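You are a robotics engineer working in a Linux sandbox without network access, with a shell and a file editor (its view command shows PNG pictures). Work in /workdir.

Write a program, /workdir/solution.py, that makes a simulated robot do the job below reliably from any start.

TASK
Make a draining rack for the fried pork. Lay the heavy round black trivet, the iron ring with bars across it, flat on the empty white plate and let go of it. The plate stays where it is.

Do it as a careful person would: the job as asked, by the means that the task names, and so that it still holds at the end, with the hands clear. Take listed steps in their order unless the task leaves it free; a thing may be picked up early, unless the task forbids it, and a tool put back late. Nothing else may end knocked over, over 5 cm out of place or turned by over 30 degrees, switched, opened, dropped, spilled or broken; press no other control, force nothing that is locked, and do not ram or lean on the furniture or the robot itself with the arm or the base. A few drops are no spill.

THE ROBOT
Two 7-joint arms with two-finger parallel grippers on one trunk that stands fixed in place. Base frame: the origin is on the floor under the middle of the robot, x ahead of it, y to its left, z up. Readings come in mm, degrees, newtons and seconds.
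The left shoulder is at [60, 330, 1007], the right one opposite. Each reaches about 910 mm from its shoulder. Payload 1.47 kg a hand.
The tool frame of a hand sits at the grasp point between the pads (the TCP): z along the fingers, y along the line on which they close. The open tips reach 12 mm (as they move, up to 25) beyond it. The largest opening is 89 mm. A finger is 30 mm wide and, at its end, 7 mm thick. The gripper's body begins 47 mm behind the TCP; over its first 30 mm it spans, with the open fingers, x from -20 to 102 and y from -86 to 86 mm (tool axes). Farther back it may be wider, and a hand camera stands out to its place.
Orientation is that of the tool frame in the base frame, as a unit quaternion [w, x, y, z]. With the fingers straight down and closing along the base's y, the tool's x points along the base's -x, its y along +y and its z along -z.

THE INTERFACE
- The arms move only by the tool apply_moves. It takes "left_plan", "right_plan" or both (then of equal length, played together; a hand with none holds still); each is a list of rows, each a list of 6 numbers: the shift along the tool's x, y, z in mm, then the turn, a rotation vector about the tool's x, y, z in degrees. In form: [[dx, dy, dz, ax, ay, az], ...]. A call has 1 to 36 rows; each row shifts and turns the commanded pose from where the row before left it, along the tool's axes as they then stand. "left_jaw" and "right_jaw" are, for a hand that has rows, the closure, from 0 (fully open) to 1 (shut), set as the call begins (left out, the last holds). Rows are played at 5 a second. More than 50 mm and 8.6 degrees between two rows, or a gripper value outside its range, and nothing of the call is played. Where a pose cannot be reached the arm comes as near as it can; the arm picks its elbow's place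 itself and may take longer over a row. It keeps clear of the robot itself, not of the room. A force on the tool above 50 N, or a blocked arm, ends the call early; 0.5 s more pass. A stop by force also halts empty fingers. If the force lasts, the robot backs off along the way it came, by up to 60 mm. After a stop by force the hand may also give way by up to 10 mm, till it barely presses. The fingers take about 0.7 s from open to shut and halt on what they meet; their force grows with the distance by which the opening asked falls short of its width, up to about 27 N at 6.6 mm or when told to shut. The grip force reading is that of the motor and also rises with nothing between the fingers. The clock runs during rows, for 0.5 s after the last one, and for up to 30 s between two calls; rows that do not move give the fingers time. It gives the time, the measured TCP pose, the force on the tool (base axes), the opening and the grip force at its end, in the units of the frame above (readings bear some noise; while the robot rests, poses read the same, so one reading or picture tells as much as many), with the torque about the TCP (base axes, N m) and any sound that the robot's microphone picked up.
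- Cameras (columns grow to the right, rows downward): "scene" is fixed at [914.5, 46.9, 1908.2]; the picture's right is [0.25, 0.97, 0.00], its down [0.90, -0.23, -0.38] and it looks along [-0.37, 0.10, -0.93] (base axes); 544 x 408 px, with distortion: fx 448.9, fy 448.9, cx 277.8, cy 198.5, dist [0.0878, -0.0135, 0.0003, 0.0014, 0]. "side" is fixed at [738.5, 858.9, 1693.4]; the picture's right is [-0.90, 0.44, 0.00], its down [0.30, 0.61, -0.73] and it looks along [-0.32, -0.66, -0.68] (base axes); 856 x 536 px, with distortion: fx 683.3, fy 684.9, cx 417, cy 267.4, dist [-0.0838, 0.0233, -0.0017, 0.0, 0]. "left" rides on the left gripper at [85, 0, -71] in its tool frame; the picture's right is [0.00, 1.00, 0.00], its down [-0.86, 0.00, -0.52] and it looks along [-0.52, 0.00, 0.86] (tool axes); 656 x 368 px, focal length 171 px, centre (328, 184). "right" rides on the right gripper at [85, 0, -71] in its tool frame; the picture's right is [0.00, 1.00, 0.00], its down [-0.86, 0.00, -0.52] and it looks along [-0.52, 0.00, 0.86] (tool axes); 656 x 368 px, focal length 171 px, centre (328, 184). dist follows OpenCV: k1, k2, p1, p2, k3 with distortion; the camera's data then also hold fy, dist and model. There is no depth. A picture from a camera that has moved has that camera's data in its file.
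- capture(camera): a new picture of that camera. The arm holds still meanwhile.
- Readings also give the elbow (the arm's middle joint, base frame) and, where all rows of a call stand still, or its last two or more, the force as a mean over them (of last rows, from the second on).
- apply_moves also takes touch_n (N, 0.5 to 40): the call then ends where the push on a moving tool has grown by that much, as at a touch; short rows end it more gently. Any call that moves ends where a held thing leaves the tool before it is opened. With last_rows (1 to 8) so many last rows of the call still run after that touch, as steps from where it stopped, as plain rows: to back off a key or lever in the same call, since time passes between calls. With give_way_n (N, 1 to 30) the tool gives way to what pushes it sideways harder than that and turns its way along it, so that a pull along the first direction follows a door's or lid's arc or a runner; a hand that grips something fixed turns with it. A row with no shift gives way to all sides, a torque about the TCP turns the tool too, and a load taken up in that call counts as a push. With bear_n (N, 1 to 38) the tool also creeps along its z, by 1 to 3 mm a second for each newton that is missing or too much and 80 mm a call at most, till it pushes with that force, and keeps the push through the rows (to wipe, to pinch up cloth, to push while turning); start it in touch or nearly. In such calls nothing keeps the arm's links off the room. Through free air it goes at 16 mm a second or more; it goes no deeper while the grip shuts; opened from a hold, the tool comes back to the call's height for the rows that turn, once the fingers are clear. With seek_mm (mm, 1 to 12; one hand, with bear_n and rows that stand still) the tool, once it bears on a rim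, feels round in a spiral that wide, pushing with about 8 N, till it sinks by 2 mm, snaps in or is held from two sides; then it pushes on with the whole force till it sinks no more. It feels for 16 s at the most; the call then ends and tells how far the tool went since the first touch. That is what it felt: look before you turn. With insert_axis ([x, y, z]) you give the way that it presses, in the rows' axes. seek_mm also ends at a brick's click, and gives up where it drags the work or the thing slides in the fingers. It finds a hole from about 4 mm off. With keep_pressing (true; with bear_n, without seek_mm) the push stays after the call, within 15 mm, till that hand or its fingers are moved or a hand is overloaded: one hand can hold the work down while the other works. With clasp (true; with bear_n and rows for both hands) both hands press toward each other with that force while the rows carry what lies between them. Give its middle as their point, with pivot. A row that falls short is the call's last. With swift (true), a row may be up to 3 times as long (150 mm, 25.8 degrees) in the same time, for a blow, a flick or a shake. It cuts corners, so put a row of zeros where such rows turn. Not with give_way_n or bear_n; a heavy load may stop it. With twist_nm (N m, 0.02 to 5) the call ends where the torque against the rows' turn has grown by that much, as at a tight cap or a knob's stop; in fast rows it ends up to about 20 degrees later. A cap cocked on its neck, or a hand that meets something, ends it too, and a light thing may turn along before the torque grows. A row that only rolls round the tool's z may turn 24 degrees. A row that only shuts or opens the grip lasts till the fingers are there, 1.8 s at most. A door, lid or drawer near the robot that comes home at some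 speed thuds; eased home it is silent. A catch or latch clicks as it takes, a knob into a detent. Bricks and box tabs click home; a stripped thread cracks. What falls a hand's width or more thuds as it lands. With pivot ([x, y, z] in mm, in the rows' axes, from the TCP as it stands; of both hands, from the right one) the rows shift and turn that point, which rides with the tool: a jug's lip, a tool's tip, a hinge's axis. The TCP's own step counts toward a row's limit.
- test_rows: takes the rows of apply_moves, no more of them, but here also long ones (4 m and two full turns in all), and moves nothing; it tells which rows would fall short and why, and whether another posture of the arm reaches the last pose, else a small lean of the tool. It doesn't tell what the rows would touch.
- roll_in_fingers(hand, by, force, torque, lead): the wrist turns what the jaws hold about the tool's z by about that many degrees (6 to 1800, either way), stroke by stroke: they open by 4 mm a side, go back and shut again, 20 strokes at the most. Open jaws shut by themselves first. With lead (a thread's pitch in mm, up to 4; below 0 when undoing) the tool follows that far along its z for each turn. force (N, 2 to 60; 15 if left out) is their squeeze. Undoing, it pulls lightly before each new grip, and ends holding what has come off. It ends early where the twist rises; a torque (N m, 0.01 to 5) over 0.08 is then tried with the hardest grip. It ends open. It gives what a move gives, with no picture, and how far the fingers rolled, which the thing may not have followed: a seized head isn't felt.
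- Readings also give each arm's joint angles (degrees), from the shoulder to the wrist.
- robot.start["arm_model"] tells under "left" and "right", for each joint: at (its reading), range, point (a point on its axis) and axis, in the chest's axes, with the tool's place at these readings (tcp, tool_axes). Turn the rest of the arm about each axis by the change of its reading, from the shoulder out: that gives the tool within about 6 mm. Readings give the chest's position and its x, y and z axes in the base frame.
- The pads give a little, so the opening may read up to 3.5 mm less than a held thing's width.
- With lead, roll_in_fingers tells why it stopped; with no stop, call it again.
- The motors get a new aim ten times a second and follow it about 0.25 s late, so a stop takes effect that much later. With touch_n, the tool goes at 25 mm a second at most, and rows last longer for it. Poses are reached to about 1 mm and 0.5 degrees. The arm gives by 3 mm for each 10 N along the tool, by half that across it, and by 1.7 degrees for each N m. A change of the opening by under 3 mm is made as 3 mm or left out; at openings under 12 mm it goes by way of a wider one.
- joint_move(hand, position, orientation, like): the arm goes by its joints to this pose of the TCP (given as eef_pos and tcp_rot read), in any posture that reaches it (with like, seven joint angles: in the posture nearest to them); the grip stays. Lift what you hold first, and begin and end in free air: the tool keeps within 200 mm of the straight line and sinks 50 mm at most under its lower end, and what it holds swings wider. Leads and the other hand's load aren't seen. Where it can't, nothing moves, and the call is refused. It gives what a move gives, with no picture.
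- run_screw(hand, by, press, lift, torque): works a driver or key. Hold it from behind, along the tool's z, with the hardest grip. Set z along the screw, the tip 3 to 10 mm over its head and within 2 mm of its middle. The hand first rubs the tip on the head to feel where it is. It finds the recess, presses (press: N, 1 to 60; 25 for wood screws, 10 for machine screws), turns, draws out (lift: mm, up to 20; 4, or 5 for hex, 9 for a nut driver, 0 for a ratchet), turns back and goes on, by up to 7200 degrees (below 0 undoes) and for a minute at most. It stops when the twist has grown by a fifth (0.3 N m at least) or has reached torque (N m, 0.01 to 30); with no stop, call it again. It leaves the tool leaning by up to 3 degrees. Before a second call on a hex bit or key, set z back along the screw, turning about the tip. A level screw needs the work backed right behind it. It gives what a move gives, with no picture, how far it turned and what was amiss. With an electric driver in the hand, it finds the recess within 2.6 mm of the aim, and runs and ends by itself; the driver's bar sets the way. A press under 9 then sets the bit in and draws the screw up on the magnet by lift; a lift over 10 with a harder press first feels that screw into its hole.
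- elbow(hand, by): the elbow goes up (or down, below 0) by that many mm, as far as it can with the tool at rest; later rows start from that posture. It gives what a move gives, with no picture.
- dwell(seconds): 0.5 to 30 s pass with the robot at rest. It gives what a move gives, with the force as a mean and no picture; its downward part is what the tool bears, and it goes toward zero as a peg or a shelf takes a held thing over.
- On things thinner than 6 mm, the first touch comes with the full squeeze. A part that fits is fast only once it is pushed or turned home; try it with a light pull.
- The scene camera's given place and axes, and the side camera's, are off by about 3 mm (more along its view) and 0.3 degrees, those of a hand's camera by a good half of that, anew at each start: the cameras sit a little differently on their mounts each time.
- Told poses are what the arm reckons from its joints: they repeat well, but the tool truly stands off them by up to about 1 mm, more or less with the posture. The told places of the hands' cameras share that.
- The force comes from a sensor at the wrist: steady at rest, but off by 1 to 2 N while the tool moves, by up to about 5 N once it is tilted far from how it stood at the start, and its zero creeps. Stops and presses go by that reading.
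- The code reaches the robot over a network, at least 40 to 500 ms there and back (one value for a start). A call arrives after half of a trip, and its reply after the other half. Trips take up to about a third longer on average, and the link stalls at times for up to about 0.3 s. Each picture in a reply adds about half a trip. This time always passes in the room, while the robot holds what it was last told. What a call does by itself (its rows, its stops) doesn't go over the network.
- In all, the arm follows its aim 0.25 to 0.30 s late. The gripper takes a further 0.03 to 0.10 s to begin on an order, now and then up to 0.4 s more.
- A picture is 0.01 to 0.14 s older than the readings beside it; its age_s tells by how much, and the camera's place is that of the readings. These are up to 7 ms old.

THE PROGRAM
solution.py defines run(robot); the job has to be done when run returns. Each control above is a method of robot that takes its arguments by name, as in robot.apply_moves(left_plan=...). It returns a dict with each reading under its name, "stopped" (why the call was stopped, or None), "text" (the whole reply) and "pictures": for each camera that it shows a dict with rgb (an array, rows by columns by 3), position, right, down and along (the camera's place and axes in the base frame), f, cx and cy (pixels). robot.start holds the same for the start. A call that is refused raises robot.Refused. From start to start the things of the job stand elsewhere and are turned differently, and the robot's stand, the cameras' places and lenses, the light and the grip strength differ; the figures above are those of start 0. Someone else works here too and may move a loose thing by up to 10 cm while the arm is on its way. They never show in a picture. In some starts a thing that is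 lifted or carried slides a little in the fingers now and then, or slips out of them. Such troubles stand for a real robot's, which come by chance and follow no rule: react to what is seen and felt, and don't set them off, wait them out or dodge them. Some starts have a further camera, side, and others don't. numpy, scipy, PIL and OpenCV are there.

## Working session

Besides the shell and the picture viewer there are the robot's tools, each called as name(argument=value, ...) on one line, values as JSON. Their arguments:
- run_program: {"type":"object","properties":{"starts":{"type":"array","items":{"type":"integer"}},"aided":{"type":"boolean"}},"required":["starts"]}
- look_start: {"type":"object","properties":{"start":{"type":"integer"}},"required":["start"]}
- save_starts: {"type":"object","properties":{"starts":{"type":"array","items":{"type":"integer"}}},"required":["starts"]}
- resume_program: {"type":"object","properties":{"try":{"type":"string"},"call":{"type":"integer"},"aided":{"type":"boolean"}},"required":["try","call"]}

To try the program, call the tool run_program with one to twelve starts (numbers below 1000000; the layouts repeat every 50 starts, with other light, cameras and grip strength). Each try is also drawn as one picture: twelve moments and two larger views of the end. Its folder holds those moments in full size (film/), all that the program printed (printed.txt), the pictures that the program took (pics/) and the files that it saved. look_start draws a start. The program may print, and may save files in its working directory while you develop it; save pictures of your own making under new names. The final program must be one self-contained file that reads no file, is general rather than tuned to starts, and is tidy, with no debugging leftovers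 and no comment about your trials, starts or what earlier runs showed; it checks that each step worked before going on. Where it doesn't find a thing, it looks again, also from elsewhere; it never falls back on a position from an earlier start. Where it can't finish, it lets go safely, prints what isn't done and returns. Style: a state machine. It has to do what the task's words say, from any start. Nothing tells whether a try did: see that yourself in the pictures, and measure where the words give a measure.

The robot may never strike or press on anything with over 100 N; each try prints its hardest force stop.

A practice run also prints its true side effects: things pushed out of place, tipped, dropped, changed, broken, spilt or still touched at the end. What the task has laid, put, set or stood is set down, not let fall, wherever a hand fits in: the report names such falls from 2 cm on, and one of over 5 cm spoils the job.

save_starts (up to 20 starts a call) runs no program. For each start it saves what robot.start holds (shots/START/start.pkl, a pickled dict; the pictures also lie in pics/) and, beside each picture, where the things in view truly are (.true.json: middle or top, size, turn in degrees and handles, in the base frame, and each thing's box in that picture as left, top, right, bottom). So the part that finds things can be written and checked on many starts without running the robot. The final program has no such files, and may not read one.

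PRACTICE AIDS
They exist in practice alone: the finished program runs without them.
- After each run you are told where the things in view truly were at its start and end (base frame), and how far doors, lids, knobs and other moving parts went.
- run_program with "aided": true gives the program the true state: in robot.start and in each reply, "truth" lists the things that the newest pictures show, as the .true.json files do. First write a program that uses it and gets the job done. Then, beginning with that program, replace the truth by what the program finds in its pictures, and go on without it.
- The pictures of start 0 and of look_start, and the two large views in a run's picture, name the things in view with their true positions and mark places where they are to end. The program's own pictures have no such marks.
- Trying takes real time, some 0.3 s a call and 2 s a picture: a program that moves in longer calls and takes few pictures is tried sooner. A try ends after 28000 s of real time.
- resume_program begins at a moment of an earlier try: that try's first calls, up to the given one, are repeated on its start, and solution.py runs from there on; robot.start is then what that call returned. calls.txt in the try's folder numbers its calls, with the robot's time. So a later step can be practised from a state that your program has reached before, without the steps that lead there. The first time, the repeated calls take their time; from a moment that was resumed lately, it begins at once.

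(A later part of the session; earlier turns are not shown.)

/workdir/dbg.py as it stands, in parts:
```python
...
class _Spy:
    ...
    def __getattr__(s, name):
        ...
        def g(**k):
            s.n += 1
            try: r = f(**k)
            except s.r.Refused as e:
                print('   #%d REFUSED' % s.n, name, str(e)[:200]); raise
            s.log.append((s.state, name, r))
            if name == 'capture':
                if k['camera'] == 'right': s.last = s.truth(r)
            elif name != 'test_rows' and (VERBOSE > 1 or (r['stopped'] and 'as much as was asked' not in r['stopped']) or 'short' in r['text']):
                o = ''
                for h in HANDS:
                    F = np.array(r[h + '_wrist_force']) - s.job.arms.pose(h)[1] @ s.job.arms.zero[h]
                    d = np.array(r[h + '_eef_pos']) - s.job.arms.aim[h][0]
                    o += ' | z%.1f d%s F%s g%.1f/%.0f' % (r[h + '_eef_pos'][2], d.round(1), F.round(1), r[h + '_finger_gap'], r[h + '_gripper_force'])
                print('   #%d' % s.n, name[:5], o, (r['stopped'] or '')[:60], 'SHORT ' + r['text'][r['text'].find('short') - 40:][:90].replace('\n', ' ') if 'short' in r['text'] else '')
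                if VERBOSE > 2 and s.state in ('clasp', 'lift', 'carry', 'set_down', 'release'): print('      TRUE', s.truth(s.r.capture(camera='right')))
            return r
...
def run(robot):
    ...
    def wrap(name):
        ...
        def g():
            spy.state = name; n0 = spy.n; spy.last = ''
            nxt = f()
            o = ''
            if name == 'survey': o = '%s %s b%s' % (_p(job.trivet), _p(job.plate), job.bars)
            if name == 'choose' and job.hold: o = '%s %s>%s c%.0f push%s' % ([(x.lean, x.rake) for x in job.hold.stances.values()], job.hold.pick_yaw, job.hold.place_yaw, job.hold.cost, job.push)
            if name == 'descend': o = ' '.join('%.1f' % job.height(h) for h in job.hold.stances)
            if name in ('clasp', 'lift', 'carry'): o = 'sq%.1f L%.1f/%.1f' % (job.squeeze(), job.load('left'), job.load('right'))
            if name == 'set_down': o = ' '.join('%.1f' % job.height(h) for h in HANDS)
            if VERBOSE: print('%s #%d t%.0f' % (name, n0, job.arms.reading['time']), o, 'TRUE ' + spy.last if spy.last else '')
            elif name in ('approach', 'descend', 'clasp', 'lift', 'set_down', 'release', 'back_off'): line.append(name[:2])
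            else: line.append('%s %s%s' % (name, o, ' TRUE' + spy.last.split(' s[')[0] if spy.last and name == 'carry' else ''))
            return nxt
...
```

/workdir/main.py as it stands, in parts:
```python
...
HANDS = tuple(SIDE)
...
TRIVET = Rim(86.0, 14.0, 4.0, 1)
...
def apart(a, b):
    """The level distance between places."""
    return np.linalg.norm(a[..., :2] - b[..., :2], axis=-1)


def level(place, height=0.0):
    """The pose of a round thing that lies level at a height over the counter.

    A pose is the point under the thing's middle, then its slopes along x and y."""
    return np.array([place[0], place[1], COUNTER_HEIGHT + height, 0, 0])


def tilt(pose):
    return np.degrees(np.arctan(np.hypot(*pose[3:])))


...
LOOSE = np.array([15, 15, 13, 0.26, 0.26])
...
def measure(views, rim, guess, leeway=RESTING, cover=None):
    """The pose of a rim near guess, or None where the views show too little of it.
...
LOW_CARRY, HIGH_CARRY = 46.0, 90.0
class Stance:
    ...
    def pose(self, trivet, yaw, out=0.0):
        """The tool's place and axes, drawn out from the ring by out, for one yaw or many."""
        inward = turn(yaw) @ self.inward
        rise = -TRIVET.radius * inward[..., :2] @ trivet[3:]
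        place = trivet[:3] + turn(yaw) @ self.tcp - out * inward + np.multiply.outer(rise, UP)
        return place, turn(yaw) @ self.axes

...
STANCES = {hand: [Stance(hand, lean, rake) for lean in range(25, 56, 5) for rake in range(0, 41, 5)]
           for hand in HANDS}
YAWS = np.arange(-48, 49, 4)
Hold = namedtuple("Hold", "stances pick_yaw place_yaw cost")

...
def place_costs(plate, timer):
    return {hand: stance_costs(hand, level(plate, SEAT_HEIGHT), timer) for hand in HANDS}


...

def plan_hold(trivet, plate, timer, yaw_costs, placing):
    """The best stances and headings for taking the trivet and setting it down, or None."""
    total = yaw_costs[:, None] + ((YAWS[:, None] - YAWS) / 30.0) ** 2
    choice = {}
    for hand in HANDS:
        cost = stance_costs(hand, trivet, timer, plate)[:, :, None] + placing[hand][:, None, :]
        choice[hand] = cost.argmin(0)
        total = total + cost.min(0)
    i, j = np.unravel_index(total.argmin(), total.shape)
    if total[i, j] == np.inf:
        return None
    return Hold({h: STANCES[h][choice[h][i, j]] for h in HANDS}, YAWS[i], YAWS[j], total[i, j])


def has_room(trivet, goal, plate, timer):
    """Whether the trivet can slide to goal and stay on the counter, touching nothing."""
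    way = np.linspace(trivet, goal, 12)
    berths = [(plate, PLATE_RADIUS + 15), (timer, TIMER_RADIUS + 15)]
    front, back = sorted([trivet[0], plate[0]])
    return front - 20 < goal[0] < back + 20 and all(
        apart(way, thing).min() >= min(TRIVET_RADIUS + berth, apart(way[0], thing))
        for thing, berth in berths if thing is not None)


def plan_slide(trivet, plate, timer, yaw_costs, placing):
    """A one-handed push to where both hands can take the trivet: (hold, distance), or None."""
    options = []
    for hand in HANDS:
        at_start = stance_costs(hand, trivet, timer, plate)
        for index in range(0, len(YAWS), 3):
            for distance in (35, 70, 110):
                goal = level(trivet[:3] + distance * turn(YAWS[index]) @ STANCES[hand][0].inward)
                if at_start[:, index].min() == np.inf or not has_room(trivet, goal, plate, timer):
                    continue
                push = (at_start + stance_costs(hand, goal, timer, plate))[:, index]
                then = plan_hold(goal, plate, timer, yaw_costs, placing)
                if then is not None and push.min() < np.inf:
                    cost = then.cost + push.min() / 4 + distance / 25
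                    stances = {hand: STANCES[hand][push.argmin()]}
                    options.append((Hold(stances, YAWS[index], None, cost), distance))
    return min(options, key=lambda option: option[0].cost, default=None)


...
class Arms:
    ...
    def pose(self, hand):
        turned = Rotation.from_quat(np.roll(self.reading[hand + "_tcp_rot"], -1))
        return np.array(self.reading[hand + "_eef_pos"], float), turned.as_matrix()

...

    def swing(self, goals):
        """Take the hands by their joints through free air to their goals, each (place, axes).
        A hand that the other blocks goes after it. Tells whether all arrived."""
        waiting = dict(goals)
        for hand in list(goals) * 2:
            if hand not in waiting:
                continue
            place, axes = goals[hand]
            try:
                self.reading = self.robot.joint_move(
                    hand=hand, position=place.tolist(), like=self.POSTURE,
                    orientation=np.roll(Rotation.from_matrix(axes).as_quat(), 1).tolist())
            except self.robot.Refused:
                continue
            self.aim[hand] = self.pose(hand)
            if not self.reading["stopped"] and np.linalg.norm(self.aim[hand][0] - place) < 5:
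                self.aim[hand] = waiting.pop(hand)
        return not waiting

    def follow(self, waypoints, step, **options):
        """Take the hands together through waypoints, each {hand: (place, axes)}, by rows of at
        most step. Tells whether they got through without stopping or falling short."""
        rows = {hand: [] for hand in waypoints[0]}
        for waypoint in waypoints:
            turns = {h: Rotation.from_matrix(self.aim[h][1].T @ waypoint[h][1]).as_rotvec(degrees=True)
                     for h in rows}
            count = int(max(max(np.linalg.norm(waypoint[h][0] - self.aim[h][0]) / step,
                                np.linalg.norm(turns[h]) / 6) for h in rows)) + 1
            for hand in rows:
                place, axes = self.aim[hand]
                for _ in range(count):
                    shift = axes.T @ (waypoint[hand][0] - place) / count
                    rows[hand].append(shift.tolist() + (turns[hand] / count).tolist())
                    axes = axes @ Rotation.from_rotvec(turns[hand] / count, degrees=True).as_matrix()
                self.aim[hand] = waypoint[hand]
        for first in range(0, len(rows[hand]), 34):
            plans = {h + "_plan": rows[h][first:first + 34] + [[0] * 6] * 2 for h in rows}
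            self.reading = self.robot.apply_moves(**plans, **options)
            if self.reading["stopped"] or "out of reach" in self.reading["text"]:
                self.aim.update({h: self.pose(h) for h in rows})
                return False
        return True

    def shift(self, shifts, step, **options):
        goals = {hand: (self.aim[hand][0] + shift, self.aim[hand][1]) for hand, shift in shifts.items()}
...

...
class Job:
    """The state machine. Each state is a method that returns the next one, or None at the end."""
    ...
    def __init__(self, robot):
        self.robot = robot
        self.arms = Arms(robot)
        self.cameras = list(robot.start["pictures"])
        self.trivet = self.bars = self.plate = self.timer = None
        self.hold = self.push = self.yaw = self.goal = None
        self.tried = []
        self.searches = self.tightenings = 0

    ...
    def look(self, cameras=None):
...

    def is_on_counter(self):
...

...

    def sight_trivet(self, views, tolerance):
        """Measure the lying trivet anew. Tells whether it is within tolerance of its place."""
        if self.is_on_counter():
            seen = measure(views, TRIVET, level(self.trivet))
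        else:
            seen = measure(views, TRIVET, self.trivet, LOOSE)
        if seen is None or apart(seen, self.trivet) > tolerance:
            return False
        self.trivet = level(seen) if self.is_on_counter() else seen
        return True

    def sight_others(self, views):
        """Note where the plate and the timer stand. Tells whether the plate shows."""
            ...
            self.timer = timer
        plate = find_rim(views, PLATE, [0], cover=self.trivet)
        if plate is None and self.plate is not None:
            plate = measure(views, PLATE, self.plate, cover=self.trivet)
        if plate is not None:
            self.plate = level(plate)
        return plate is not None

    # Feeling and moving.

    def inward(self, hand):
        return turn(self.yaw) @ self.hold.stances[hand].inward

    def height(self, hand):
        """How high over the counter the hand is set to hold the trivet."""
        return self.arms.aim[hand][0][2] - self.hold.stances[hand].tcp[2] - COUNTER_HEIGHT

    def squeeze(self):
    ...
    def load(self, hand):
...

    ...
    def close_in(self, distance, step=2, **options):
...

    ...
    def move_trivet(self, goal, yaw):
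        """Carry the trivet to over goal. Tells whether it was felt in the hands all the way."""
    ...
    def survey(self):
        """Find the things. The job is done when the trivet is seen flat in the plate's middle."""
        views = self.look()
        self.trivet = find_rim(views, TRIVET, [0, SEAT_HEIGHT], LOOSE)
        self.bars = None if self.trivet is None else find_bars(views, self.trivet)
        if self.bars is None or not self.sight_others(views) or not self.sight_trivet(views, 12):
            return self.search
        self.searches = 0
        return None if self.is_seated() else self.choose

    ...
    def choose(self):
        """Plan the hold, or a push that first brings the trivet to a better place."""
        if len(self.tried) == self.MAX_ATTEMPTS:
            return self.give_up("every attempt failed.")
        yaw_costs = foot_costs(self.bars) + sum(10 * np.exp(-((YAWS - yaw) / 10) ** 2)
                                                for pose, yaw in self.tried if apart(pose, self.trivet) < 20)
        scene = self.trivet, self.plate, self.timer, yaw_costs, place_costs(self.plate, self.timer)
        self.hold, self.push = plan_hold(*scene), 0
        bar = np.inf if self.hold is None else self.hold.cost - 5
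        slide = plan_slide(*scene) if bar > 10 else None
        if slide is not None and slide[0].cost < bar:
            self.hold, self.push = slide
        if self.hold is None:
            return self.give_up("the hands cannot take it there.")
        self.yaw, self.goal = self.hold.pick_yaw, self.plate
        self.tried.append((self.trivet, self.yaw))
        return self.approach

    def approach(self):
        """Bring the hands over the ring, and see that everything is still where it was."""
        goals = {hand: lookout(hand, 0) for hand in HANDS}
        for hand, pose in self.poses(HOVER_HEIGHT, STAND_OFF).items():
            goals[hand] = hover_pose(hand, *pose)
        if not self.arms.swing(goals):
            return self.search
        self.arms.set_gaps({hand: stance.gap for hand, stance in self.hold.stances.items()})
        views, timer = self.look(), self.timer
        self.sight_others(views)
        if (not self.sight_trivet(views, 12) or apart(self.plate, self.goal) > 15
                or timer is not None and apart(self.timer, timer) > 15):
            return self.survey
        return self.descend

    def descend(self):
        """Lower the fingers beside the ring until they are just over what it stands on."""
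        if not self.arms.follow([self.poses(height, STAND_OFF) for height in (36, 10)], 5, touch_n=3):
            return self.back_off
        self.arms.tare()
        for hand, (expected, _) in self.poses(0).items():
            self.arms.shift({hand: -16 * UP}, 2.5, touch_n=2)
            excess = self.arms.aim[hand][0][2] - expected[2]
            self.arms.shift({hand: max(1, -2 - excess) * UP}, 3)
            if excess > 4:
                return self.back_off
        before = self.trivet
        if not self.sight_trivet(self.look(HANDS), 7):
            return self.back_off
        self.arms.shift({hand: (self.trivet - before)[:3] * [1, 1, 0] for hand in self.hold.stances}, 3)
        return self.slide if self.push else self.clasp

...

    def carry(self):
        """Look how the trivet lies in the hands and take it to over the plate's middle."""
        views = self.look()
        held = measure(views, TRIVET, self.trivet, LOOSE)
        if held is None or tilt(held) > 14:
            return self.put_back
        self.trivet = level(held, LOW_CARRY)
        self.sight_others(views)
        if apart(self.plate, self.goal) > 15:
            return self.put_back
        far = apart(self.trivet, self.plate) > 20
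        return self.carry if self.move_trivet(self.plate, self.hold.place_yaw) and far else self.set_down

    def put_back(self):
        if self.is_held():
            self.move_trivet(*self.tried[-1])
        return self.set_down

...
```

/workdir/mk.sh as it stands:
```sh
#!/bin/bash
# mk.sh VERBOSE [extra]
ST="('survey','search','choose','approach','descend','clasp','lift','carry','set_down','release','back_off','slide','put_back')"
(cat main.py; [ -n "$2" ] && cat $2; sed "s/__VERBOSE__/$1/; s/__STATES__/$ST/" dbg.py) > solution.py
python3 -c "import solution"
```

```bash
cd /workdir && python3 - <<'E'
s=open('main.py').read()
def rep(a,b):
    global s
    assert s.count(a)==1,(s.count(a),a)
    s=s.replace(a,b)

rep('''def has_room(trivet''','''def plan_place_yaw(stances, yaw, plate, timer):
    """The best heading for setting the trivet down with the hold that the hands have, or None."""
    placing = place_costs(plate, timer)
    total = turning_costs(yaw) + sum(placing[h][STANCES[h].index(stances[h])] for h in HANDS)
    return YAWS[total.argmin()] if total.min() < np.inf else None


def has_room(trivet''')
rep('''def plan_hold(trivet, plate, timer, yaw_costs, placing):
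    """The best stances and headings for taking the trivet and setting it down, or None."""
    total = yaw_costs[:, None] + ((YAWS[:, None] - YAWS) / 30.0) ** 2
''','''def turning_costs(yaw):
    return (np.subtract.outer(yaw, YAWS) / 30.0) ** 2


def plan_hold(trivet, plate, timer, yaw_costs, placing):
    """The best hold for taking the trivet that also serves to set it down, or None."""
    total = yaw_costs[:, None] + turning_costs(YAWS)
''')
rep('"stances pick_yaw place_yaw cost"','"stances yaw cost"')
rep('YAWS[i], YAWS[j], total[i, j])','YAWS[i], total[i, j])')
rep('Hold(stances, YAWS[index], None, cost)','Hold(stances, YAWS[index], cost)')
rep('''            self.reading = self.robot.apply_moves(**plans, **options)
            if self.reading["stopped"] or "out of reach" in self.reading["text"]:
''','''            if not self.call(self.robot.apply_moves, **plans, **options):
''')
rep('''    def swing(self, goals):''','''    def call(self, control, **arguments):
        """Use a control of the robot. Tells whether the move was played to its end."""
        try:
            self.reading = control(**arguments)
        except self.robot.Refused:
            return False
        return not self.reading["stopped"] and "out of reach" not in self.reading["text"]

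    def swing(self, goals):''')
rep('''            try:
                self.reading = self.robot.joint_move(
                    hand=hand, position=place.tolist(), like=self.POSTURE,
                    orientation=np.roll(Rotation.from_matrix(axes).as_quat(), 1).tolist())
            except self.robot.Refused:
                continue
            self.aim[hand] = self.pose(hand)
            if not self.reading["stopped"] and np.linalg.norm(self.aim[hand][0] - place) < 5:
''','''            orientation = np.roll(Rotation.from_matrix(axes).as_quat(), 1)
            played = self.call(self.robot.joint_move, hand=hand, position=place.tolist(),
                               orientation=orientation.tolist(), like=self.POSTURE)
            self.aim[hand] = self.pose(hand)
            if played and np.linalg.norm(self.aim[hand][0] - place) < 5:
''')
rep('self.hold = self.push = self.yaw = self.goal = None','self.hold = self.push = self.yaw = None')
rep('''    def sight_trivet(self, views, tolerance):
        """Measure the lying trivet anew. Tells whether it is within tolerance of its place."""
        if self.is_on_counter():
            seen = measure(views, TRIVET, level(self.trivet))
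        else:
            seen = measure(views, TRIVET, self.trivet, LOOSE)
        if seen is None or apart(seen, self.trivet) > tolerance:
            return False
        self.trivet = level(seen) if self.is_on_counter() else seen
        return True
''','''    def measure_trivet(self, views):
        """The pose of the lying trivet, or None if it is not seen near its known place."""
        if self.is_on_counter():
            seen = measure(views, TRIVET, level(self.trivet))
        else:
            seen = measure(views, TRIVET, self.trivet, LOOSE)
        if seen is None or apart(seen, self.trivet) > 12:
            return None
        return level(seen) if self.is_on_counter() else seen

    def sight_trivet(self, views):
        """Note the trivet's pose anew. Tells whether it has stayed in its place."""
        seen = self.measure_trivet(views)
        if seen is not None:
            self.trivet = seen
        return seen is not None
''')
rep('not self.sight_trivet(views, 12):\n            return self.search','not self.sight_trivet(views):\n            return self.search')
rep('self.yaw, self.goal = self.hold.pick_yaw, self.plate','self.yaw = self.hold.yaw')
rep('''        views, timer = self.look(), self.timer
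        self.sight_others(views)
        if (not self.sight_trivet(views, 12) or apart(self.plate, self.goal) > 15
                or timer is not None and apart(self.timer, timer) > 15):
            return self.survey
        return self.descend
''','''        views, plate, timer = self.look(), self.plate, self.timer
        self.sight_others(views)
        moved = apart(self.plate, plate) > 15 or timer is not None and apart(self.timer, timer) > 15
        return self.descend if self.sight_trivet(views) and not moved else self.survey
''')
rep('''        before = self.trivet
        if not self.sight_trivet(self.look(HANDS), 7):
            return self.back_off
        self.arms.shift({hand: (self.trivet - before)[:3] * [1, 1, 0] for hand in self.hold.stances}, 3)
''','''        if self.measure_trivet(self.look(HANDS)) is None:
            return self.back_off
''')
rep('''    def carry(self):
        """Look how the trivet lies in the hands and take it to over the plate's middle."""
        views = self.look()
        held = measure(views, TRIVET, self.trivet, LOOSE)
        if held is None or tilt(held) > 14:
            return self.put_back
        self.trivet = level(held, LOW_CARRY)
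        self.sight_others(views)
        if apart(self.plate, self.goal) > 15:
            return self.put_back
        far = apart(self.trivet, self.plate) > 20
        return self.carry if self.move_trivet(self.plate, self.hold.place_yaw) and far else self.set_down
''','''    def carry(self):
        """Take the trivet to over the plate."""
        yaw = self.sight_carry()
        if yaw is None:
            return self.put_back
        return self.centre if self.move_trivet(self.plate, yaw) else self.set_down

    def centre(self):
        """Look again from close by, and bring the trivet over the plate's middle."""
        yaw = self.sight_carry()
        if yaw is None:
            return self.put_back
        self.move_trivet(self.plate, yaw if apart(self.trivet, self.plate) > 20 else self.yaw)
        return self.set_down
''')
rep('''    # Feeling and moving.
''','''    def sight_carry(self):
        """Note how the trivet lies in the hands and where the plate stands. Gives the heading for
        setting it down, or None if the hold is askew or does not reach the plate."""
        views = self.look()
        held = measure(views, TRIVET, self.trivet, LOOSE)
        if held is None or tilt(held) > 14:
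            return None
        self.trivet = level(held, LOW_CARRY)
        self.sight_others(views)
        return plan_place_yaw(self.hold.stances, self.yaw, self.plate, self.timer)

    # Feeling and moving.
''')
open('main.py','w').write(s)
d=open('dbg.py').read()
d=d.replace("job.hold.pick_yaw, job.hold.place_yaw,","job.hold.yaw, '',").replace("('clasp', 'lift', 'carry'): o","('clasp', 'lift', 'carry', 'centre'): o").replace("name == 'carry' else","name in ('carry', 'centre') else")
open('dbg.py','w').write(d)
m=open('mk.sh').read().replace("'carry',","'carry','centre',"); open('mk.sh','w').write(m)
E
cat t_plan.py; ./mk.sh 0
```

```text
from tools import *
import importlib,sys,time
m=importlib.import_module(sys.argv[1])
for s in starts():
    t=truth(s); A,B,T,_=pickle.load(open('lay.pkl','rb'))[s]
    t0=time.time();pl=m.place_costs(B,T)
    h=m.plan_hold(A,B,T,m.foot_costs(t['trivet']['yaw']),pl); h0=m.plan_hold(A,B,T,0*m.YAWS,pl)
    o=''
    if h is not None:
        r=m.plan_route(h.stances,A,h.pick_yaw,B,h.place_yaw,T); o='HIGH' if max(p[2] for p,y in r)>900 else ''
    if h is None or h.cost>15:
        sl=m.plan_slide(A,B,T,m.foot_costs(t['trivet']['yaw']),pl)
        o+=' slide %s'%(sl and ([(x.hand,x.lean,x.rake) for x in sl[0].stances.values()],int(sl[0].pick_yaw),round(float(sl[0].cost),1),sl[1]),)
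    print(s,A[:2],B[:2],T[:2],'%.1fs'%(time.time()-t0),None if h is None else ([(x.lean,x.rake) for x in h.stances.values()],int(h.pick_yaw),int(h.place_yaw),round(float(h.cost),1)),h0 and round(h0.cost,1),o)
```

```bash
cd /workdir && python3 - <<'E'
s=open('main.py').read()
def rep(a,b):
    global s
    assert s.count(a)==1,(s.count(a),a)
    s=s.replace(a,b)
a=s.index('    def carry(self):'); b=s.index('    def put_back(self):')
s=s[:a]+'''    def carry(self):
        """Take the trivet to over the plate, then look again from close by and centre it."""
        for leg in range(3):
            if not self.sight_held():
                return self.put_back
            near = leg > 0 and apart(self.trivet, self.plate) < 20
            yaw = self.yaw if near else plan_place_yaw(self.hold, self.yaw, self.plate, self.timer)
            if yaw is None:
                return self.put_back
            if not self.move_trivet(self.plate, yaw) or near:
                break
        return self.set_down

'''+s[b:]
a=s.index('    def sight_carry(self):'); b=s.index('    # Feeling and moving.')
s=s[:a]+'''    def sight_held(self):
        """Note where the things are while carrying. Tells whether the trivet lies level in the hands."""
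        views = self.look()
        held = measure(views, TRIVET, self.trivet, LOOSE)
        if held is None or tilt(held) > 14:
            return False
        self.trivet = level(held, LOW_CARRY)
        self.sight_others(views)
        return True

'''+s[b:]
rep('def plan_place_yaw(stances, yaw, plate, timer):','def plan_place_yaw(hold, yaw, plate, timer):')
rep('STANCES[h].index(stances[h])','STANCES[h].index(hold.stances[h])')
open('main.py','w').write(s)
d=open('dbg.py').read()
d=d.replace("'%s %s>%s c%.0f push%s'","'%s %s%s c%.0f push%s'")
open('dbg.py','w').write(d)
E
cat > x6.py <<'E'

# forced drop: let the trivet fall once at an offset from the plate's middle
_OFFS = [(0, 130), (0, 70), (-60, 40), (0, 35), (-40, -60), (30, 100), (-90, 0), (-25, 0)]
_carry = Job.carry
def _drop(self):
    if getattr(self, 'dropped', False): return _carry(self)
    self.dropped = True
    self.sight_held()
    k = __K__
    off = _OFFS[k % len(_OFFS)]
    goal = self.plate + np.array([off[0], off[1], 0, 0, 0])
    self.move_trivet(goal, plan_place_yaw(self.hold, self.yaw, self.plate, self.timer))
    self.close_in(-14, 20)
    print('DROP', off)
    return self.set_down
Job.carry = _drop
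E
python3 - <<'E'
import pickle
L=pickle.load(open('/workdir/lay.pkl','rb'))
for s in range(40): print(s,L[s][0][:2].astype(int).tolist(),L[s][1][:2].astype(int).tolist(),end='; ')
E
```

```text
0 [598, 281] [638, -129]; 1 [650, 194] [673, -116]; 2 [721, 46] [705, -292]; 3 [620, 42] [718, -241]; 4 [657, 367] [684, -283]; 5 [709, 8] [688, -316]; 6 [712, 263] [736, -11]; 7 [668, 48] [717, -277]; 8 [649, 188] [750, -181]; 9 [657, -40] [726, -285]; 10 [755, 109] [717, -266]; 11 [596, 272] [604, 42]; 12 [652, 359] [753, -94]; 13 [653, 233] [684, -125]; 14 [604, 192] [690, -228]; 15 [641, 289] [743, -221]; 16 [603, 135] [667, -232]; 17 [711, 113] [758, -129]; 18 [646, 145] [695, -172]; 19 [657, 71] [689, -245]; 20 [660, 198] [724, -109]; 21 [660, -41] [656, -290]; 22 [639, 292] [705, -184]; 23 [722, -38] [667, -333]; 24 [661, 240] [758, -271]; 25 [596, 136] [676, -150]; 26 [704, 289] [727, -94]; 27 [704, 172] [771, -320]; 28 [610, 222] [686, -148]; 29 [657, 236] [695, -59]; 30 [696, 388] [720, 30]; 31 [646, 253] [740, -158]; 32 [644, 86] [678, -209]; 33 [611, 273] [701, -99]; 34 [639, 160] [742, -204]; 35 [706, 285] [749, -18]; 36 [698, 56] [696, -254]; 37 [711, 172] [732, -233]; 38 [703, 179] [745, -302]; 39 [714, 275] [766, -304]; 
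```

```bash
cd /workdir && python3 - <<'E'
import pickle
L=pickle.load(open('lay.pkl','rb'))
tab=[[*L[s][0][:2].astype(int).tolist(),*L[s][1][:2].astype(int).tolist()] for s in (1,13,18,20,25,28,29,33)]
s=open('x6.py').read().replace('__K__','int(np.abs(np.array(%s) - np.r_[self.tried[0][0][:2], self.plate[:2]]).sum(1).argmin())'%tab)
open('x6.py','w').write(s)
E
./mk.sh 0 x6.py
```

```text
(no output)
```

run_program(starts=[51,63,68,70,75,78,79,83], aided=true)

```text
start 51: the program ran to its end; ended at 140 s after 84 calls; force stops 0; side effects: none; picture: runs/021_start51/film.png
truly, at the start (base frame, mm): trivet middle [650.0, 194.0, 859.0], turned -105.0 degrees; side plate middle [673.0, -116.0, 860.0], turned -73.0 degrees; dial middle [800.0, 250.0, 898.0], turned to 0.0 degrees (shut 0.0, open 355.0)
truly, at the end (base frame, mm): trivet middle [673.0, -112.0, 875.0], turned -103.0 degrees; side plate middle [674.0, -117.0, 860.0], turned -72.0 degrees; induction plate heat dial middle [904.0, -320.0, 887.0], turned to 210.0 degrees (shut 210.0, open 0.0); dial middle [800.0, 250.0, 898.0], turned to 0.0 degrees (shut 0.0, open 355.0); kitchen timer middle [800.0, 250.0, 867.0], turned -90.0 degrees; induction plate middle [1080.0, -240.0, 882.0], turned -90.0 degrees; frying pan middle [1100.0, -322.0, 954.0], turned -90.0 degrees; pork belly slice middle [912.0, -529.0, 854.0]; small steel tray middle [945.0, -535.0, 861.0], turned -90.0 degrees; pork belly slice middle [939.0, -543.0, 859.0]; pork belly slice middle [945.0, -542.0, 854.0]
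truly, parts that move: dial turns from 0 (shut) to 355 (open) degrees: 0 at the start, 0 to 0 on the way, 0 at the end; induction plate heat dial turns from 210 (shut) to 0 (open) degrees: 210 at the start, 210 to 210 on the way, 210 at the end
DROP (0, 130)
survey (651 192 850 t0) (671 -116 850 t0) b75.0; choose [(40, 10), (35, 0)] -20 c1 push0; ap; de; cl; li; carry sq0.1 L0.5/0.5 TRUEt[651, 194, 903] t1 y-103.0; se; re; ba; survey (670 13 853 t4) (674 -116 850 t0) b77.0; choose [(35, 0), (30, 15)] 36 c5 push0; ap; de; cl; li; carry sq8.0 L3.1/2.5 TRUEt[675, -116, 905] t5 y-104.0; se; re; ba; survey (672 -110 863 t2) (674 -116 850 t0) b77.0 t137

start 63: the program ran to its end; ended at 116 s after 83 calls; force stops 0; side effects: none; picture: runs/021_start63/film.png
truly, at the start (base frame, mm): trivet middle [653.0, 233.0, 859.0], turned 155.0 degrees; side plate middle [684.0, -125.0, 860.0], turned 45.0 degrees
truly, at the end (base frame, mm): trivet middle [684.0, -123.0, 875.0], turned 171.0 degrees; side plate middle [684.0, -125.0, 860.0], turned 45.0 degrees; induction plate heat dial middle [904.0, -270.0, 887.0], turned to 210.0 degrees (shut 210.0, open 0.0); dial middle [800.0, 300.0, 898.0], turned to 0.0 degrees (shut 0.0, open 355.0); kitchen timer middle [800.0, 300.0, 867.0], turned -90.0 degrees; pork belly slice middle [912.0, -479.0, 854.0]; small steel tray middle [945.0, -485.0, 861.0], turned -90.0 degrees; pork belly slice middle [939.0, -493.0, 859.0]; pork belly slice middle [945.0, -492.0, 854.0]; induction plate middle [1080.0, -190.0, 882.0], turned -90.0 degrees; pork belly slice middle [978.0, -482.0, 854.0]; frying pan middle [1100.0, -272.0, 954.0], turned -90.0 degrees
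truly, parts that move: dial turns from 0 (shut) to 355 (open) degrees: 0 at the start, 0 to 0 on the way, 0 at the end; induction plate heat dial turns from 210 (shut) to 0 (open) degrees: 210 at the start, 210 to 210 on the way, 210 at the end
DROP (0, 70)
survey (654 234 850 t0) (683 -123 850 t0) b154.0; choose [(30, 10), (35, 0)] -28 c2 push0; ap; de; cl; li; carry sq-0.1 L0.1/0.4 TRUEt[654, 235, 903] t1 y156.0; se; re; ba; survey (679 -50 859 t1) (685 -124 850 t0) b167.0; choose [(35, 5), (35, 0)] -16 c2 push0; ap; de; cl; li; carry sq8.0 L2.8/2.7 TRUEt[685, -125, 905] t1 y171.0; se; re; ba; survey (684 -122 866 t1) (685 -124 850 t0) b171.0 t115

start 68: the program ran to its end; ended at 118 s after 87 calls; force stops 0; side effects: none; picture: runs/021_start68/film.png
truly, at the start (base frame, mm): trivet middle [646.0, 145.0, 859.0], turned 11.0 degrees; side plate middle [695.0, -172.0, 860.0], turned 144.0 degrees
truly, at the end (base frame, mm): trivet middle [704.0, -168.0, 875.0], turned 23.0 degrees; side plate middle [695.0, -170.0, 860.0], turned 144.0 degrees; induction plate heat dial middle [904.0, -320.0, 887.0], turned to 210.0 degrees (shut 210.0, open 0.0); dial middle [800.0, 250.0, 898.0], turned to 0.0 degrees (shut 0.0, open 355.0); kitchen timer middle [800.0, 250.0, 867.0], turned -90.0 degrees; pork belly slice middle [912.0, -529.0, 854.0]; small steel tray middle [945.0, -535.0, 861.0], turned -90.0 degrees; pork belly slice middle [939.0, -543.0, 859.0]; induction plate middle [1080.0, -240.0, 882.0], turned -90.0 degrees; frying pan middle [1100.0, -322.0, 954.0], turned -90.0 degrees
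truly, parts that move: dial turns from 0 (shut) to 355 (open) degrees: 0 at the start, 0 to 0 on the way, 0 at the end; induction plate heat dial turns from 210 (shut) to 0 (open) degrees: 210 at the start, 210 to 210 on the way, 210 at the end
DROP (-60, 40)
survey (642 145 850 t0) (689 -172 850 t0) b11.0; choose [(35, 0), (35, 0)] 4 c0 push0; ap; de; cl; li; carry sq-0.1 L2.6/0.3 TRUEt[648, 143, 902] t1 y12.0; se; re; ba; survey (639 -139 860 t2) (697 -172 850 t0) b3.0; choose [(35, 10), (30, 5)] -28 c3 push0; ap; de; cl; li; carry sq6.7 L2.5/3.0 TRUEt[695, -173, 903] t2 y22.0; se; re; ba; survey (706 -169 866 t3) (697 -171 850 t0) b23.0 t117

start 70: the program ran to its end; ended at 59 s after 40 calls; force stops 0; side effects: trivet doesn't lie flat; picture: runs/021_start70/film.png
truly, at the start (base frame, mm): trivet middle [660.0, 198.0, 859.0], turned 138.0 degrees; side plate middle [724.0, -109.0, 860.0], turned 99.0 degrees
truly, at the end (base frame, mm): trivet middle [723.0, -74.0, 875.0], turned 132.0 degrees; side plate middle [723.0, -108.0, 860.0], turned 97.0 degrees; induction plate heat dial middle [904.0, -270.0, 887.0], turned to 210.0 degrees (shut 210.0, open 0.0); dial middle [800.0, 300.0, 898.0], turned to 0.0 degrees (shut 0.0, open 355.0); kitchen timer middle [800.0, 300.0, 867.0], turned -90.0 degrees; induction plate middle [1080.0, -190.0, 882.0], turned -90.0 degrees; frying pan middle [1100.0, -272.0, 954.0], turned -90.0 degrees; pork belly slice middle [912.0, -479.0, 854.0]; small steel tray middle [945.0, -485.0, 861.0], turned -90.0 degrees; pork belly slice middle [939.0, -493.0, 859.0]; pork belly slice middle [945.0, -492.0, 854.0]; pork belly slice middle [978.0, -481.0, 854.0]; butt end of the stout knotweed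 shoot middle [1069.0, 226.0, 878.0], turned 96.0 degrees; knotweed stub middle [1010.0, 327.0, 872.0], turned 98.0 degrees; butt end of the slender knotweed shoot middle [1089.0, 227.0, 878.0], turned 95.0 degrees
truly, parts that move: dial turns from 0 (shut) to 355 (open) degrees: 0 at the start, 0 to 0 on the way, 0 at the end; induction plate heat dial turns from 210 (shut) to 0 (open) degrees: 210 at the start, 210 to 210 on the way, 210 at the end
DROP (0, 35)
Not done: the trivet does not lie flat on the plate, because the hands cannot take it there.
survey (662 197 850 t0) (720 -109 850 t0) b136.0; choose [(35, 0), (35, 5)] 8 c0 push0; ap; de; cl; li; carry sq-0.0 L0.6/0.6 TRUEt[661, 199, 903] t0 y138.0; se; re; ba; survey (723 -74 864 t7) (723 -108 850 t0) b132.0; choose  t57

start 75: the program ran to its end; ended at 105 s after 84 calls; force stops 0; side effects: none; picture: runs/021_start75/film.png
truly, at the start (base frame, mm): trivet middle [596.0, 136.0, 859.0], turned 174.0 degrees; side plate middle [676.0, -150.0, 860.0], turned 17.0 degrees
truly, at the end (base frame, mm): trivet middle [673.0, -150.0, 875.0], turned 173.0 degrees; side plate middle [674.0, -149.0, 860.0], turned 18.0 degrees; induction plate heat dial middle [853.0, -370.0, 887.0], turned to 210.0 degrees (shut 210.0, open 0.0); dial middle [750.0, 200.0, 898.0], turned to 0.0 degrees (shut 0.0, open 355.0); kitchen timer middle [750.0, 200.0, 867.0], turned -90.0 degrees; induction plate middle [1030.0, -290.0, 882.0], turned -90.0 degrees; butt end of the stout knotweed shoot middle [1019.0, 125.0, 878.0], turned 96.0 degrees; frying pan middle [1050.0, -372.0, 954.0], turned -90.0 degrees; knotweed stub middle [960.0, 227.0, 872.0], turned 98.0 degrees; butt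 end of the slender knotweed shoot middle [1039.0, 127.0, 878.0], turned 95.0 degrees; pork belly slice middle [862.0, -579.0, 854.0]; thin knotweed offcut middle [943.0, 269.0, 873.0], turned 81.0 degrees; knotweed piece middle [957.0, 264.0, 876.0], turned 74.0 degrees; second length of the stout knotweed shoot middle [1019.0, 200.0, 878.0], turned 82.0 degrees; small steel tray middle [895.0, -585.0, 861.0], turned -90.0 degrees; pork belly slice middle [889.0, -593.0, 859.0]
truly, parts that move: dial turns from 0 (shut) to 355 (open) degrees: 0 at the start, 0 to 0 on the way, 0 at the end; induction plate heat dial turns from 210 (shut) to 0 (open) degrees: 210 at the start, 210 to 210 on the way, 210 at the end
DROP (-40, -60)
survey (595 135 850 t0) (675 -151 850 t0) b174.0; choose [(35, 5), (35, 0)] -12 c0 push0; ap; de; cl; li; carry sq0.2 L0.5/0.8 TRUEt[596, 134, 902] t1 y175.0; se; re; ba; survey (633 -218 859 t1) (677 -150 850 t0) b173.0; choose [(35, 5), (35, 0)] -12 c2 push0; ap; de; cl; li; carry sq6.9 L3.0/2.9 TRUEt[675, -148, 903] t0 y173.0; se; re; ba; survey (675 -151 865 t3) (676 -150 850 t0) b173.0 t105

start 78: the program ran to its end; ended at 206 s after 175 calls; force stops 0; side effects: trivet doesn't lie flat; picture: runs/021_start78/film.png
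truly, at the start (base frame, mm): trivet middle [610.0, 222.0, 859.0], turned -65.0 degrees; side plate middle [686.0, -148.0, 860.0], turned -114.0 degrees
truly, at the end (base frame, mm): trivet middle [707.0, -50.0, 867.0], turned -72.0 degrees; side plate middle [686.0, -148.0, 861.0], turned -115.0 degrees; induction plate heat dial middle [854.0, -270.0, 887.0], turned to 210.0 degrees (shut 210.0, open 0.0); dial middle [750.0, 300.0, 898.0], turned to 0.0 degrees (shut 0.0, open 355.0); kitchen timer middle [750.0, 300.0, 867.0], turned -90.0 degrees; induction plate middle [1030.0, -190.0, 882.0], turned -90.0 degrees; frying pan middle [1050.0, -272.0, 954.0], turned -90.0 degrees; pork belly slice middle [862.0, -479.0, 854.0]; butt end of the stout knotweed shoot middle [1019.0, 225.0, 878.0], turned 96.0 degrees; small steel tray middle [895.0, -485.0, 861.0], turned -90.0 degrees; pork belly slice middle [889.0, -493.0, 859.0]; pork belly slice middle [895.0, -492.0, 854.0]; pork belly slice middle [928.0, -482.0, 854.0]; butt end of the slender knotweed shoot middle [1039.0, 227.0, 878.0], turned 95.0 degrees; thin knotweed offcut middle [943.0, 369.0, 873.0], turned 81.0 degrees; knotweed piece middle [957.0, 364.0, 876.0], turned 74.0 degrees
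truly, parts that move: dial turns from 0 (shut) to 355 (open) degrees: 0 at the start, 0 to 0 on the way, 0 at the end; induction plate heat dial turns from 210 (shut) to 0 (open) degrees: 210 at the start, 210 to 210 on the way, 210 at the end
DROP (30, 100)
Not done: the trivet does not lie flat on the plate, because every attempt failed.
survey (609 222 850 t0) (684 -147 850 t0) b115.0; choose [(35, 0), (35, 0)] 0 c0 push0; ap; de; cl; li; carry sq0.4 L0.6/0.8 TRUEt[611, 221, 903] t1 y-64.0; se; re; ba; survey (706 -49 857 t7) (686 -147 850 t0) b105.0; choose [(35, 0), (35, 0)] 0 c0 push0; ap; de; ba; survey (706 -49 856 t8) (686 -147 850 t0) b105.0; choose [(35, 10), (35, 0)] -20 c1 push0; ap; de; ba; survey (706 -49 856 t8) (686 -147 850 t0) b105.0; choose [(35, 0), (35, 5)] 12 c3 push0; ap; de; ba; survey (706 -49 855 t8) (686 -147 850 t0) b105.0; choose [(35, 5), (35, 0)] -12 c8 push0; ap; de; ba; survey (706 -49 856 t8) (685 -147 850 t0) b105.0; choose [(30, 20), (35, 0)] -32 c9 push0; ap; de; ba; survey (706 -49 855 t9) (686 -147 850 t0) b105.0; choose [(35, 0), (35, 5)] 16 c11 push0; ap; de; ba; survey (706 -50 855 t8) (685 -147 850 t0) b104.0; choose [(35, 0), (35, 0)] -4 c16 push0; ap; de; ba; survey (706 -49 857 t7) (686 -147 850 t0) b105.0; choose [(30, 15), (35, 0)] -28 c18 push0; ap; de; ba; survey (706 -49 856 t8) (685 -147 850 t0) b105.0; choose [(35, 0), (35, 10)] 20 c20 push0; ap; de; ba; survey (706 -50 855 t8) (685 -147 850 t0) b105.0; choose [(35, 0), (35, 10)] 20 c20 push0 t205

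start 79: the program ran to its end; ended at 67 s after 59 calls; force stops 0; side effects: trivet on the floor; trivet was dropped, not set down; picture: runs/021_start79/film.png
truly, at the start (base frame, mm): trivet middle [657.0, 236.0, 859.0], turned 131.0 degrees; side plate middle [695.0, -59.0, 860.0], turned 42.0 degrees
truly, at the end (base frame, mm): trivet middle [463.0, -60.0, 9.0], turned 59.0 degrees; side plate middle [696.0, -61.0, 860.0], turned 40.0 degrees
truly, parts that move: dial turns from 0 (shut) to 355 (open) degrees: 0 at the start, 0 to 0 on the way, 0 at the end; induction plate heat dial turns from 210 (shut) to 0 (open) degrees: 210 at the start, 210 to 210 on the way, 210 at the end
DROP (-90, 0)
Not done: the trivet does not lie flat on the plate, because it or the plate was not found.
survey (657 234 850 t0) (694 -60 850 t0) b131.0; choose [(35, 0), (35, 0)] 0 c0 push0; ap; de; cl; li; carry sq-0.1 L0.5/0.6 TRUEt[658, 234, 903] t0 y132.0; se; re; ba; survey - (695 -59 850 t0) bNone; search ; survey - (695 -59 850 t0) bNone; search ; survey - (695 -59 850 t0) bNone; search ; survey - (695 -59 850 t0) bNone; search  t66

start 83: the program ran to its end; ended at 109 s after 68 calls; force stops 0; side effects: none; picture: runs/021_start83/film.png
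truly, at the start (base frame, mm): trivet middle [611.0, 273.0, 859.0], turned 65.0 degrees; side plate middle [701.0, -99.0, 860.0], turned 172.0 degrees; dial middle [750.0, 300.0, 898.0], turned to 0.0 degrees (shut 0.0, open 355.0); kitchen timer middle [750.0, 300.0, 867.0], turned -90.0 degrees
truly, at the end (base frame, mm): trivet middle [678.0, -91.0, 867.0], turned 85.0 degrees; side plate middle [702.0, -103.0, 860.0], turned 172.0 degrees; induction plate heat dial middle [854.0, -270.0, 887.0], turned to 210.0 degrees (shut 210.0, open 0.0); dial middle [750.0, 300.0, 898.0], turned to 0.0 degrees (shut 0.0, open 355.0); kitchen timer middle [750.0, 300.0, 867.0], turned -90.0 degrees; pork belly slice middle [862.0, -479.0, 854.0]; induction plate middle [1030.0, -190.0, 882.0], turned -90.0 degrees; small steel tray middle [895.0, -485.0, 861.0], turned -90.0 degrees; pork belly slice middle [889.0, -493.0, 859.0]; frying pan middle [1050.0, -272.0, 954.0], turned -90.0 degrees; pork belly slice middle [895.0, -492.0, 854.0]; butt end of the stout knotweed shoot middle [1019.0, 226.0, 878.0], turned 96.0 degrees; pork belly slice middle [928.0, -481.0, 854.0]; butt end of the slender knotweed shoot middle [1039.0, 227.0, 878.0], turned 95.0 degrees
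truly, parts that move: dial turns from 0 (shut) to 355 (open) degrees: 0 at the start, 0 to 0 on the way, 0 at the end; induction plate heat dial turns from 210 (shut) to 0 (open) degrees: 210 at the start, 210 to 210 on the way, 210 at the end
DROP (-25, 0)
Not done: the trivet does not lie flat on the plate, because the hands cannot take it there.
survey (609 273 850 t0) (698 -98 850 t0) b65.0; choose [(35, 5), (35, 0)] -28 c1 push0; ap; de; cl; li; carry sq0.1 L0.4/0.5 TRUEt[612, 276, 902] t1 y66.0; se; re; ba; survey (679 -92 864 t4) (703 -99 850 t0) b84.0; choose [(25, 10), (45, 20)] -12 c17 push0; ap; de; cl; li; se; re; ba; survey (680 -90 857 t1) (704 -102 850 t0) b84.0; choose  t107
```

View /workdir/runs/021_start79/film.png

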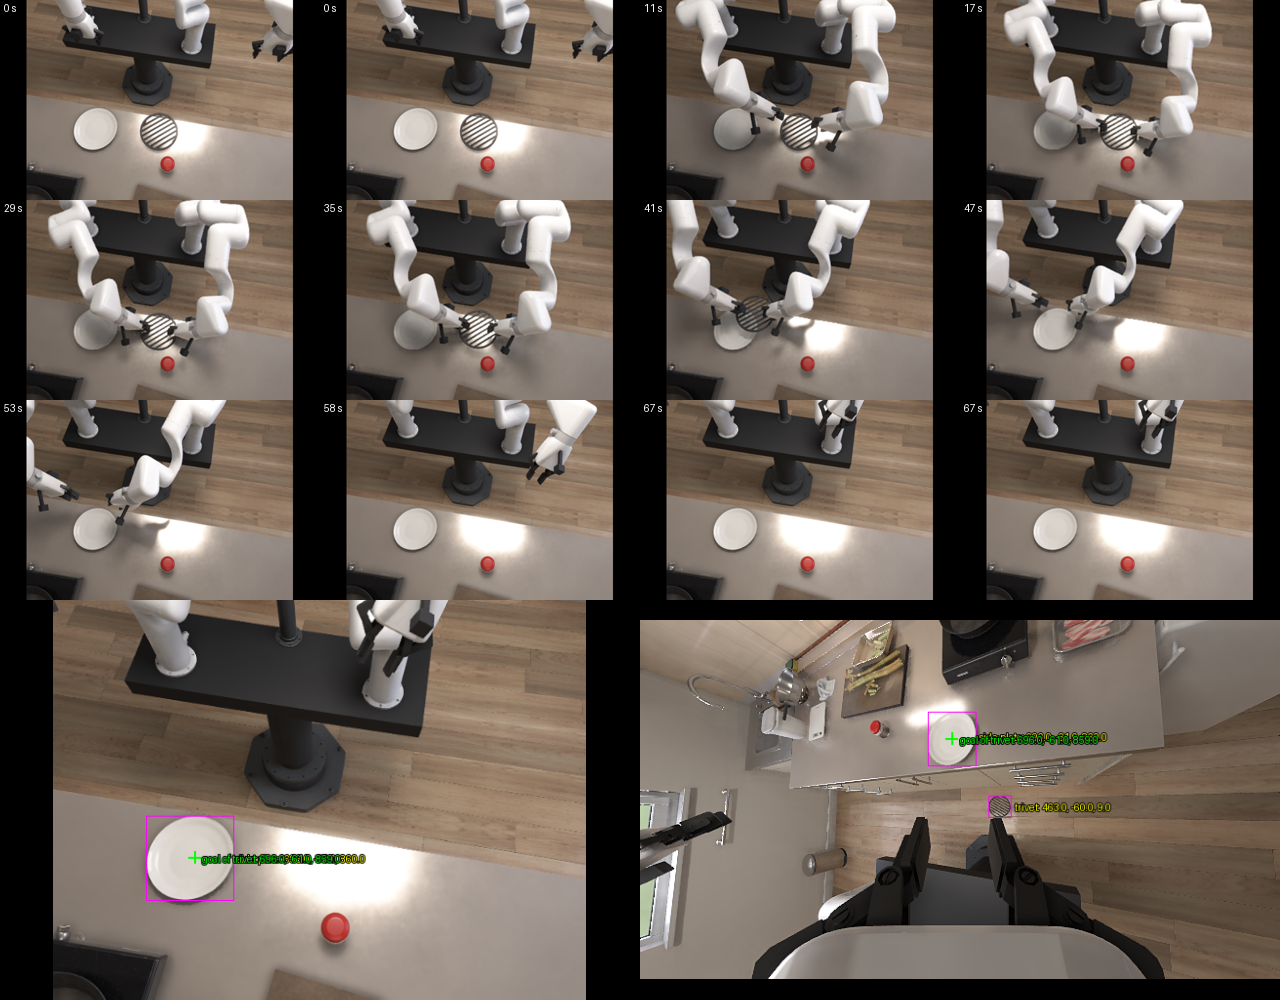

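```bash
cd /workdir && cat > lz.py <<'E'
import pickle,sys,glob,numpy as np
L=pickle.load(open(glob.glob(f'runs/{sys.argv[1]}*/log.pkl')[0],'rb'))
a,b=int(sys.argv[2]),int(sys.argv[3])
for i,(st,n,r) in enumerate(L):
    if not a<=i<=b: continue
    if n=='capture':
        if 'right' in r['pictures']: print(i,st,'TRUE',[(t['centre'],t['tilt'],t['yaw']) for t in r.get('truth',[]) if t['name']=='trivet'])
    else: print(i,st[:5],*[' '.join('%.0f'%x for x in r[h+'_eef_pos'][:2])+' %.1f F'%r[h+'_eef_pos'][2]+str(r[h+'_wrist_force'])+' |' for h in('left','right')],(r.get('stopped') or '')[:32])
E
python3 lz.py 021_start78 36 85; echo; python3 lz.py 021_start79 24 42
```

```text
36 back_ 714 55 1004.1 F[0.1, -0.2, 0.5] | 712 -152 1005.1 F[-0.2, 0.3, -0.1] | 
38 survey TRUE [([707.0, -50.0, 867.0], 7, -72.0)]
41 appro 707 44 1002.5 F[0.3, -0.5, 1.1] | 712 -152 1004.9 F[0.0, 0.4, -0.2] | 
42 appro 707 43 1002.1 F[0.3, -0.3, 0.6] | 706 -140 1022.9 F[-0.1, 0.3, -0.2] | 
43 appro 707 43 1002.1 F[0.4, -0.3, 0.5] | 706 -141 1023.1 F[0.0, 0.2, -0.4] | 
45 approach TRUE [([707.0, -50.0, 867.0], 7, -72.0)]
48 desce 706 44 889.5 F[0.2, -0.3, 0.8] | 706 -140 914.0 F[-0.1, 0.3, -0.5] | 
49 desce 707 44 885.4 F[0.0, -0.1, 1.4] | 706 -140 914.1 F[0.0, 0.2, -0.3] | stopped in row 4 (left hand): th
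50 desce 706 44 886.6 F[0.3, -0.1, 1.0] | 706 -140 914.1 F[-0.1, 0.3, -0.3] | 
51 back_ 706 44 1005.0 F[0.0, -0.3, 0.6] | 706 -140 1006.2 F[0.1, 0.1, -0.3] | 
53 survey TRUE [([707.0, -50.0, 867.0], 7, -72.0)]
56 appro 707 51 1001.4 F[0.3, -0.1, 0.5] | 706 -140 1006.0 F[-0.2, 0.3, -0.4] | 
57 appro 707 51 1000.5 F[0.3, -0.2, 0.8] | 675 -136 1023.7 F[0.3, 0.3, -0.2] | 
58 appro 707 51 1000.6 F[0.2, -0.3, 0.6] | 675 -135 1023.2 F[-0.1, 0.2, -0.4] | 
60 approach TRUE [([707.0, -50.0, 867.0], 7, -72.0)]
63 desce 734 40 890.1 F[0.1, -0.2, 0.8] | 674 -135 913.9 F[-0.3, 0.3, -0.3] | 
64 desce 734 41 887.4 F[0.1, -0.2, 1.6] | 674 -135 913.9 F[-0.2, 0.4, -0.2] | stopped in row 3 (left hand): th
65 desce 734 41 888.0 F[0.2, -0.1, 0.7] | 674 -135 913.9 F[0.0, 0.2, -0.2] | 
66 back_ 706 53 1006.6 F[0.3, -0.2, 0.5] | 674 -136 1007.2 F[-0.1, 0.2, -0.4] | 
68 survey TRUE [([707.0, -50.0, 867.0], 7, -72.0)]
71 appro 687 41 998.9 F[0.2, -0.4, 0.7] | 674 -136 1006.9 F[-0.1, 0.2, -0.4] | 
72 appro 687 40 999.4 F[0.1, -0.5, 0.8] | 709 -145 1024.3 F[0.1, 0.3, -0.5] | 
73 appro 687 40 999.3 F[0.2, -0.5, 0.7] | 709 -144 1024.1 F[0.0, 0.4, -0.2] | 
75 approach TRUE [([707.0, -50.0, 867.0], 7, -72.0)]
78 desce 687 41 889.6 F[0.2, -0.3, 0.5] | 724 -141 912.8 F[0.1, 0.3, -0.2] | 
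79 desce 687 41 885.3 F[0.2, -0.2, 1.1] | 724 -141 912.9 F[-0.1, 0.4, -0.1] | stopped in row 4 (left hand): th
80 desce 686 41 886.4 F[0.1, -0.3, 0.6] | 724 -141 912.9 F[0.1, 0.3, -0.3] | 
81 back_ 687 42 1005.5 F[0.0, -0.4, 0.7] | 720 -142 1005.2 F[-0.2, 0.3, -0.3] | 
83 survey TRUE [([707.0, -50.0, 867.0], 7, -72.0)]

24 lift 659 313 930.0 F[0.9, 7.6, -4.0] | 661 156 928.7 F[0.2, -8.5, -3.1] | 
26 carry TRUE [([658.0, 234.0, 903.0], 0, 132.0)]
29 carry 640 207 930.1 F[1.3, 7.2, -3.5] | 641 50 928.0 F[0.0, -8.0, -2.9] | 
30 carry 622 102 930.6 F[0.9, 7.3, -3.9] | 621 -55 929.0 F[0.1, -8.0, -2.8] | 
31 carry 608 20 929.6 F[1.0, 7.8, -3.9] | 604 -137 930.0 F[0.0, -8.6, -3.0] | 
32 carry 606 27 932.7 F[1.9, -1.3, -1.4] | 603 -145 931.7 F[-0.8, 0.2, -0.2] | 
33 set_d 606 27 930.4 F[1.9, -1.4, -1.8] | 603 -144 930.5 F[-0.7, 0.2, -0.1] | 
34 set_d 606 27 929.3 F[2.1, -1.2, -1.3] | 603 -144 930.6 F[-0.7, 0.2, -0.2] | 
35 relea 606 27 929.4 F[1.9, -1.3, -1.5] | 603 -144 930.6 F[-0.7, 0.2, -0.1] | 
36 relea 606 46 932.3 F[1.7, -1.4, -1.4] | 603 -163 933.1 F[-0.8, 0.3, 0.0] | 
37 back_ 606 45 1004.6 F[2.0, -1.1, -1.6] | 603 -163 1004.4 F[-0.7, 0.4, -0.1] | 
39 survey TRUE [([463.0, -60.0, 9.0], 180, 59.0)]
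42 searc 480 430 1150.2 F[1.4, -1.3, -2.1] | 603 -162 1004.0 F[-0.6, 0.1, -0.2] | 
```

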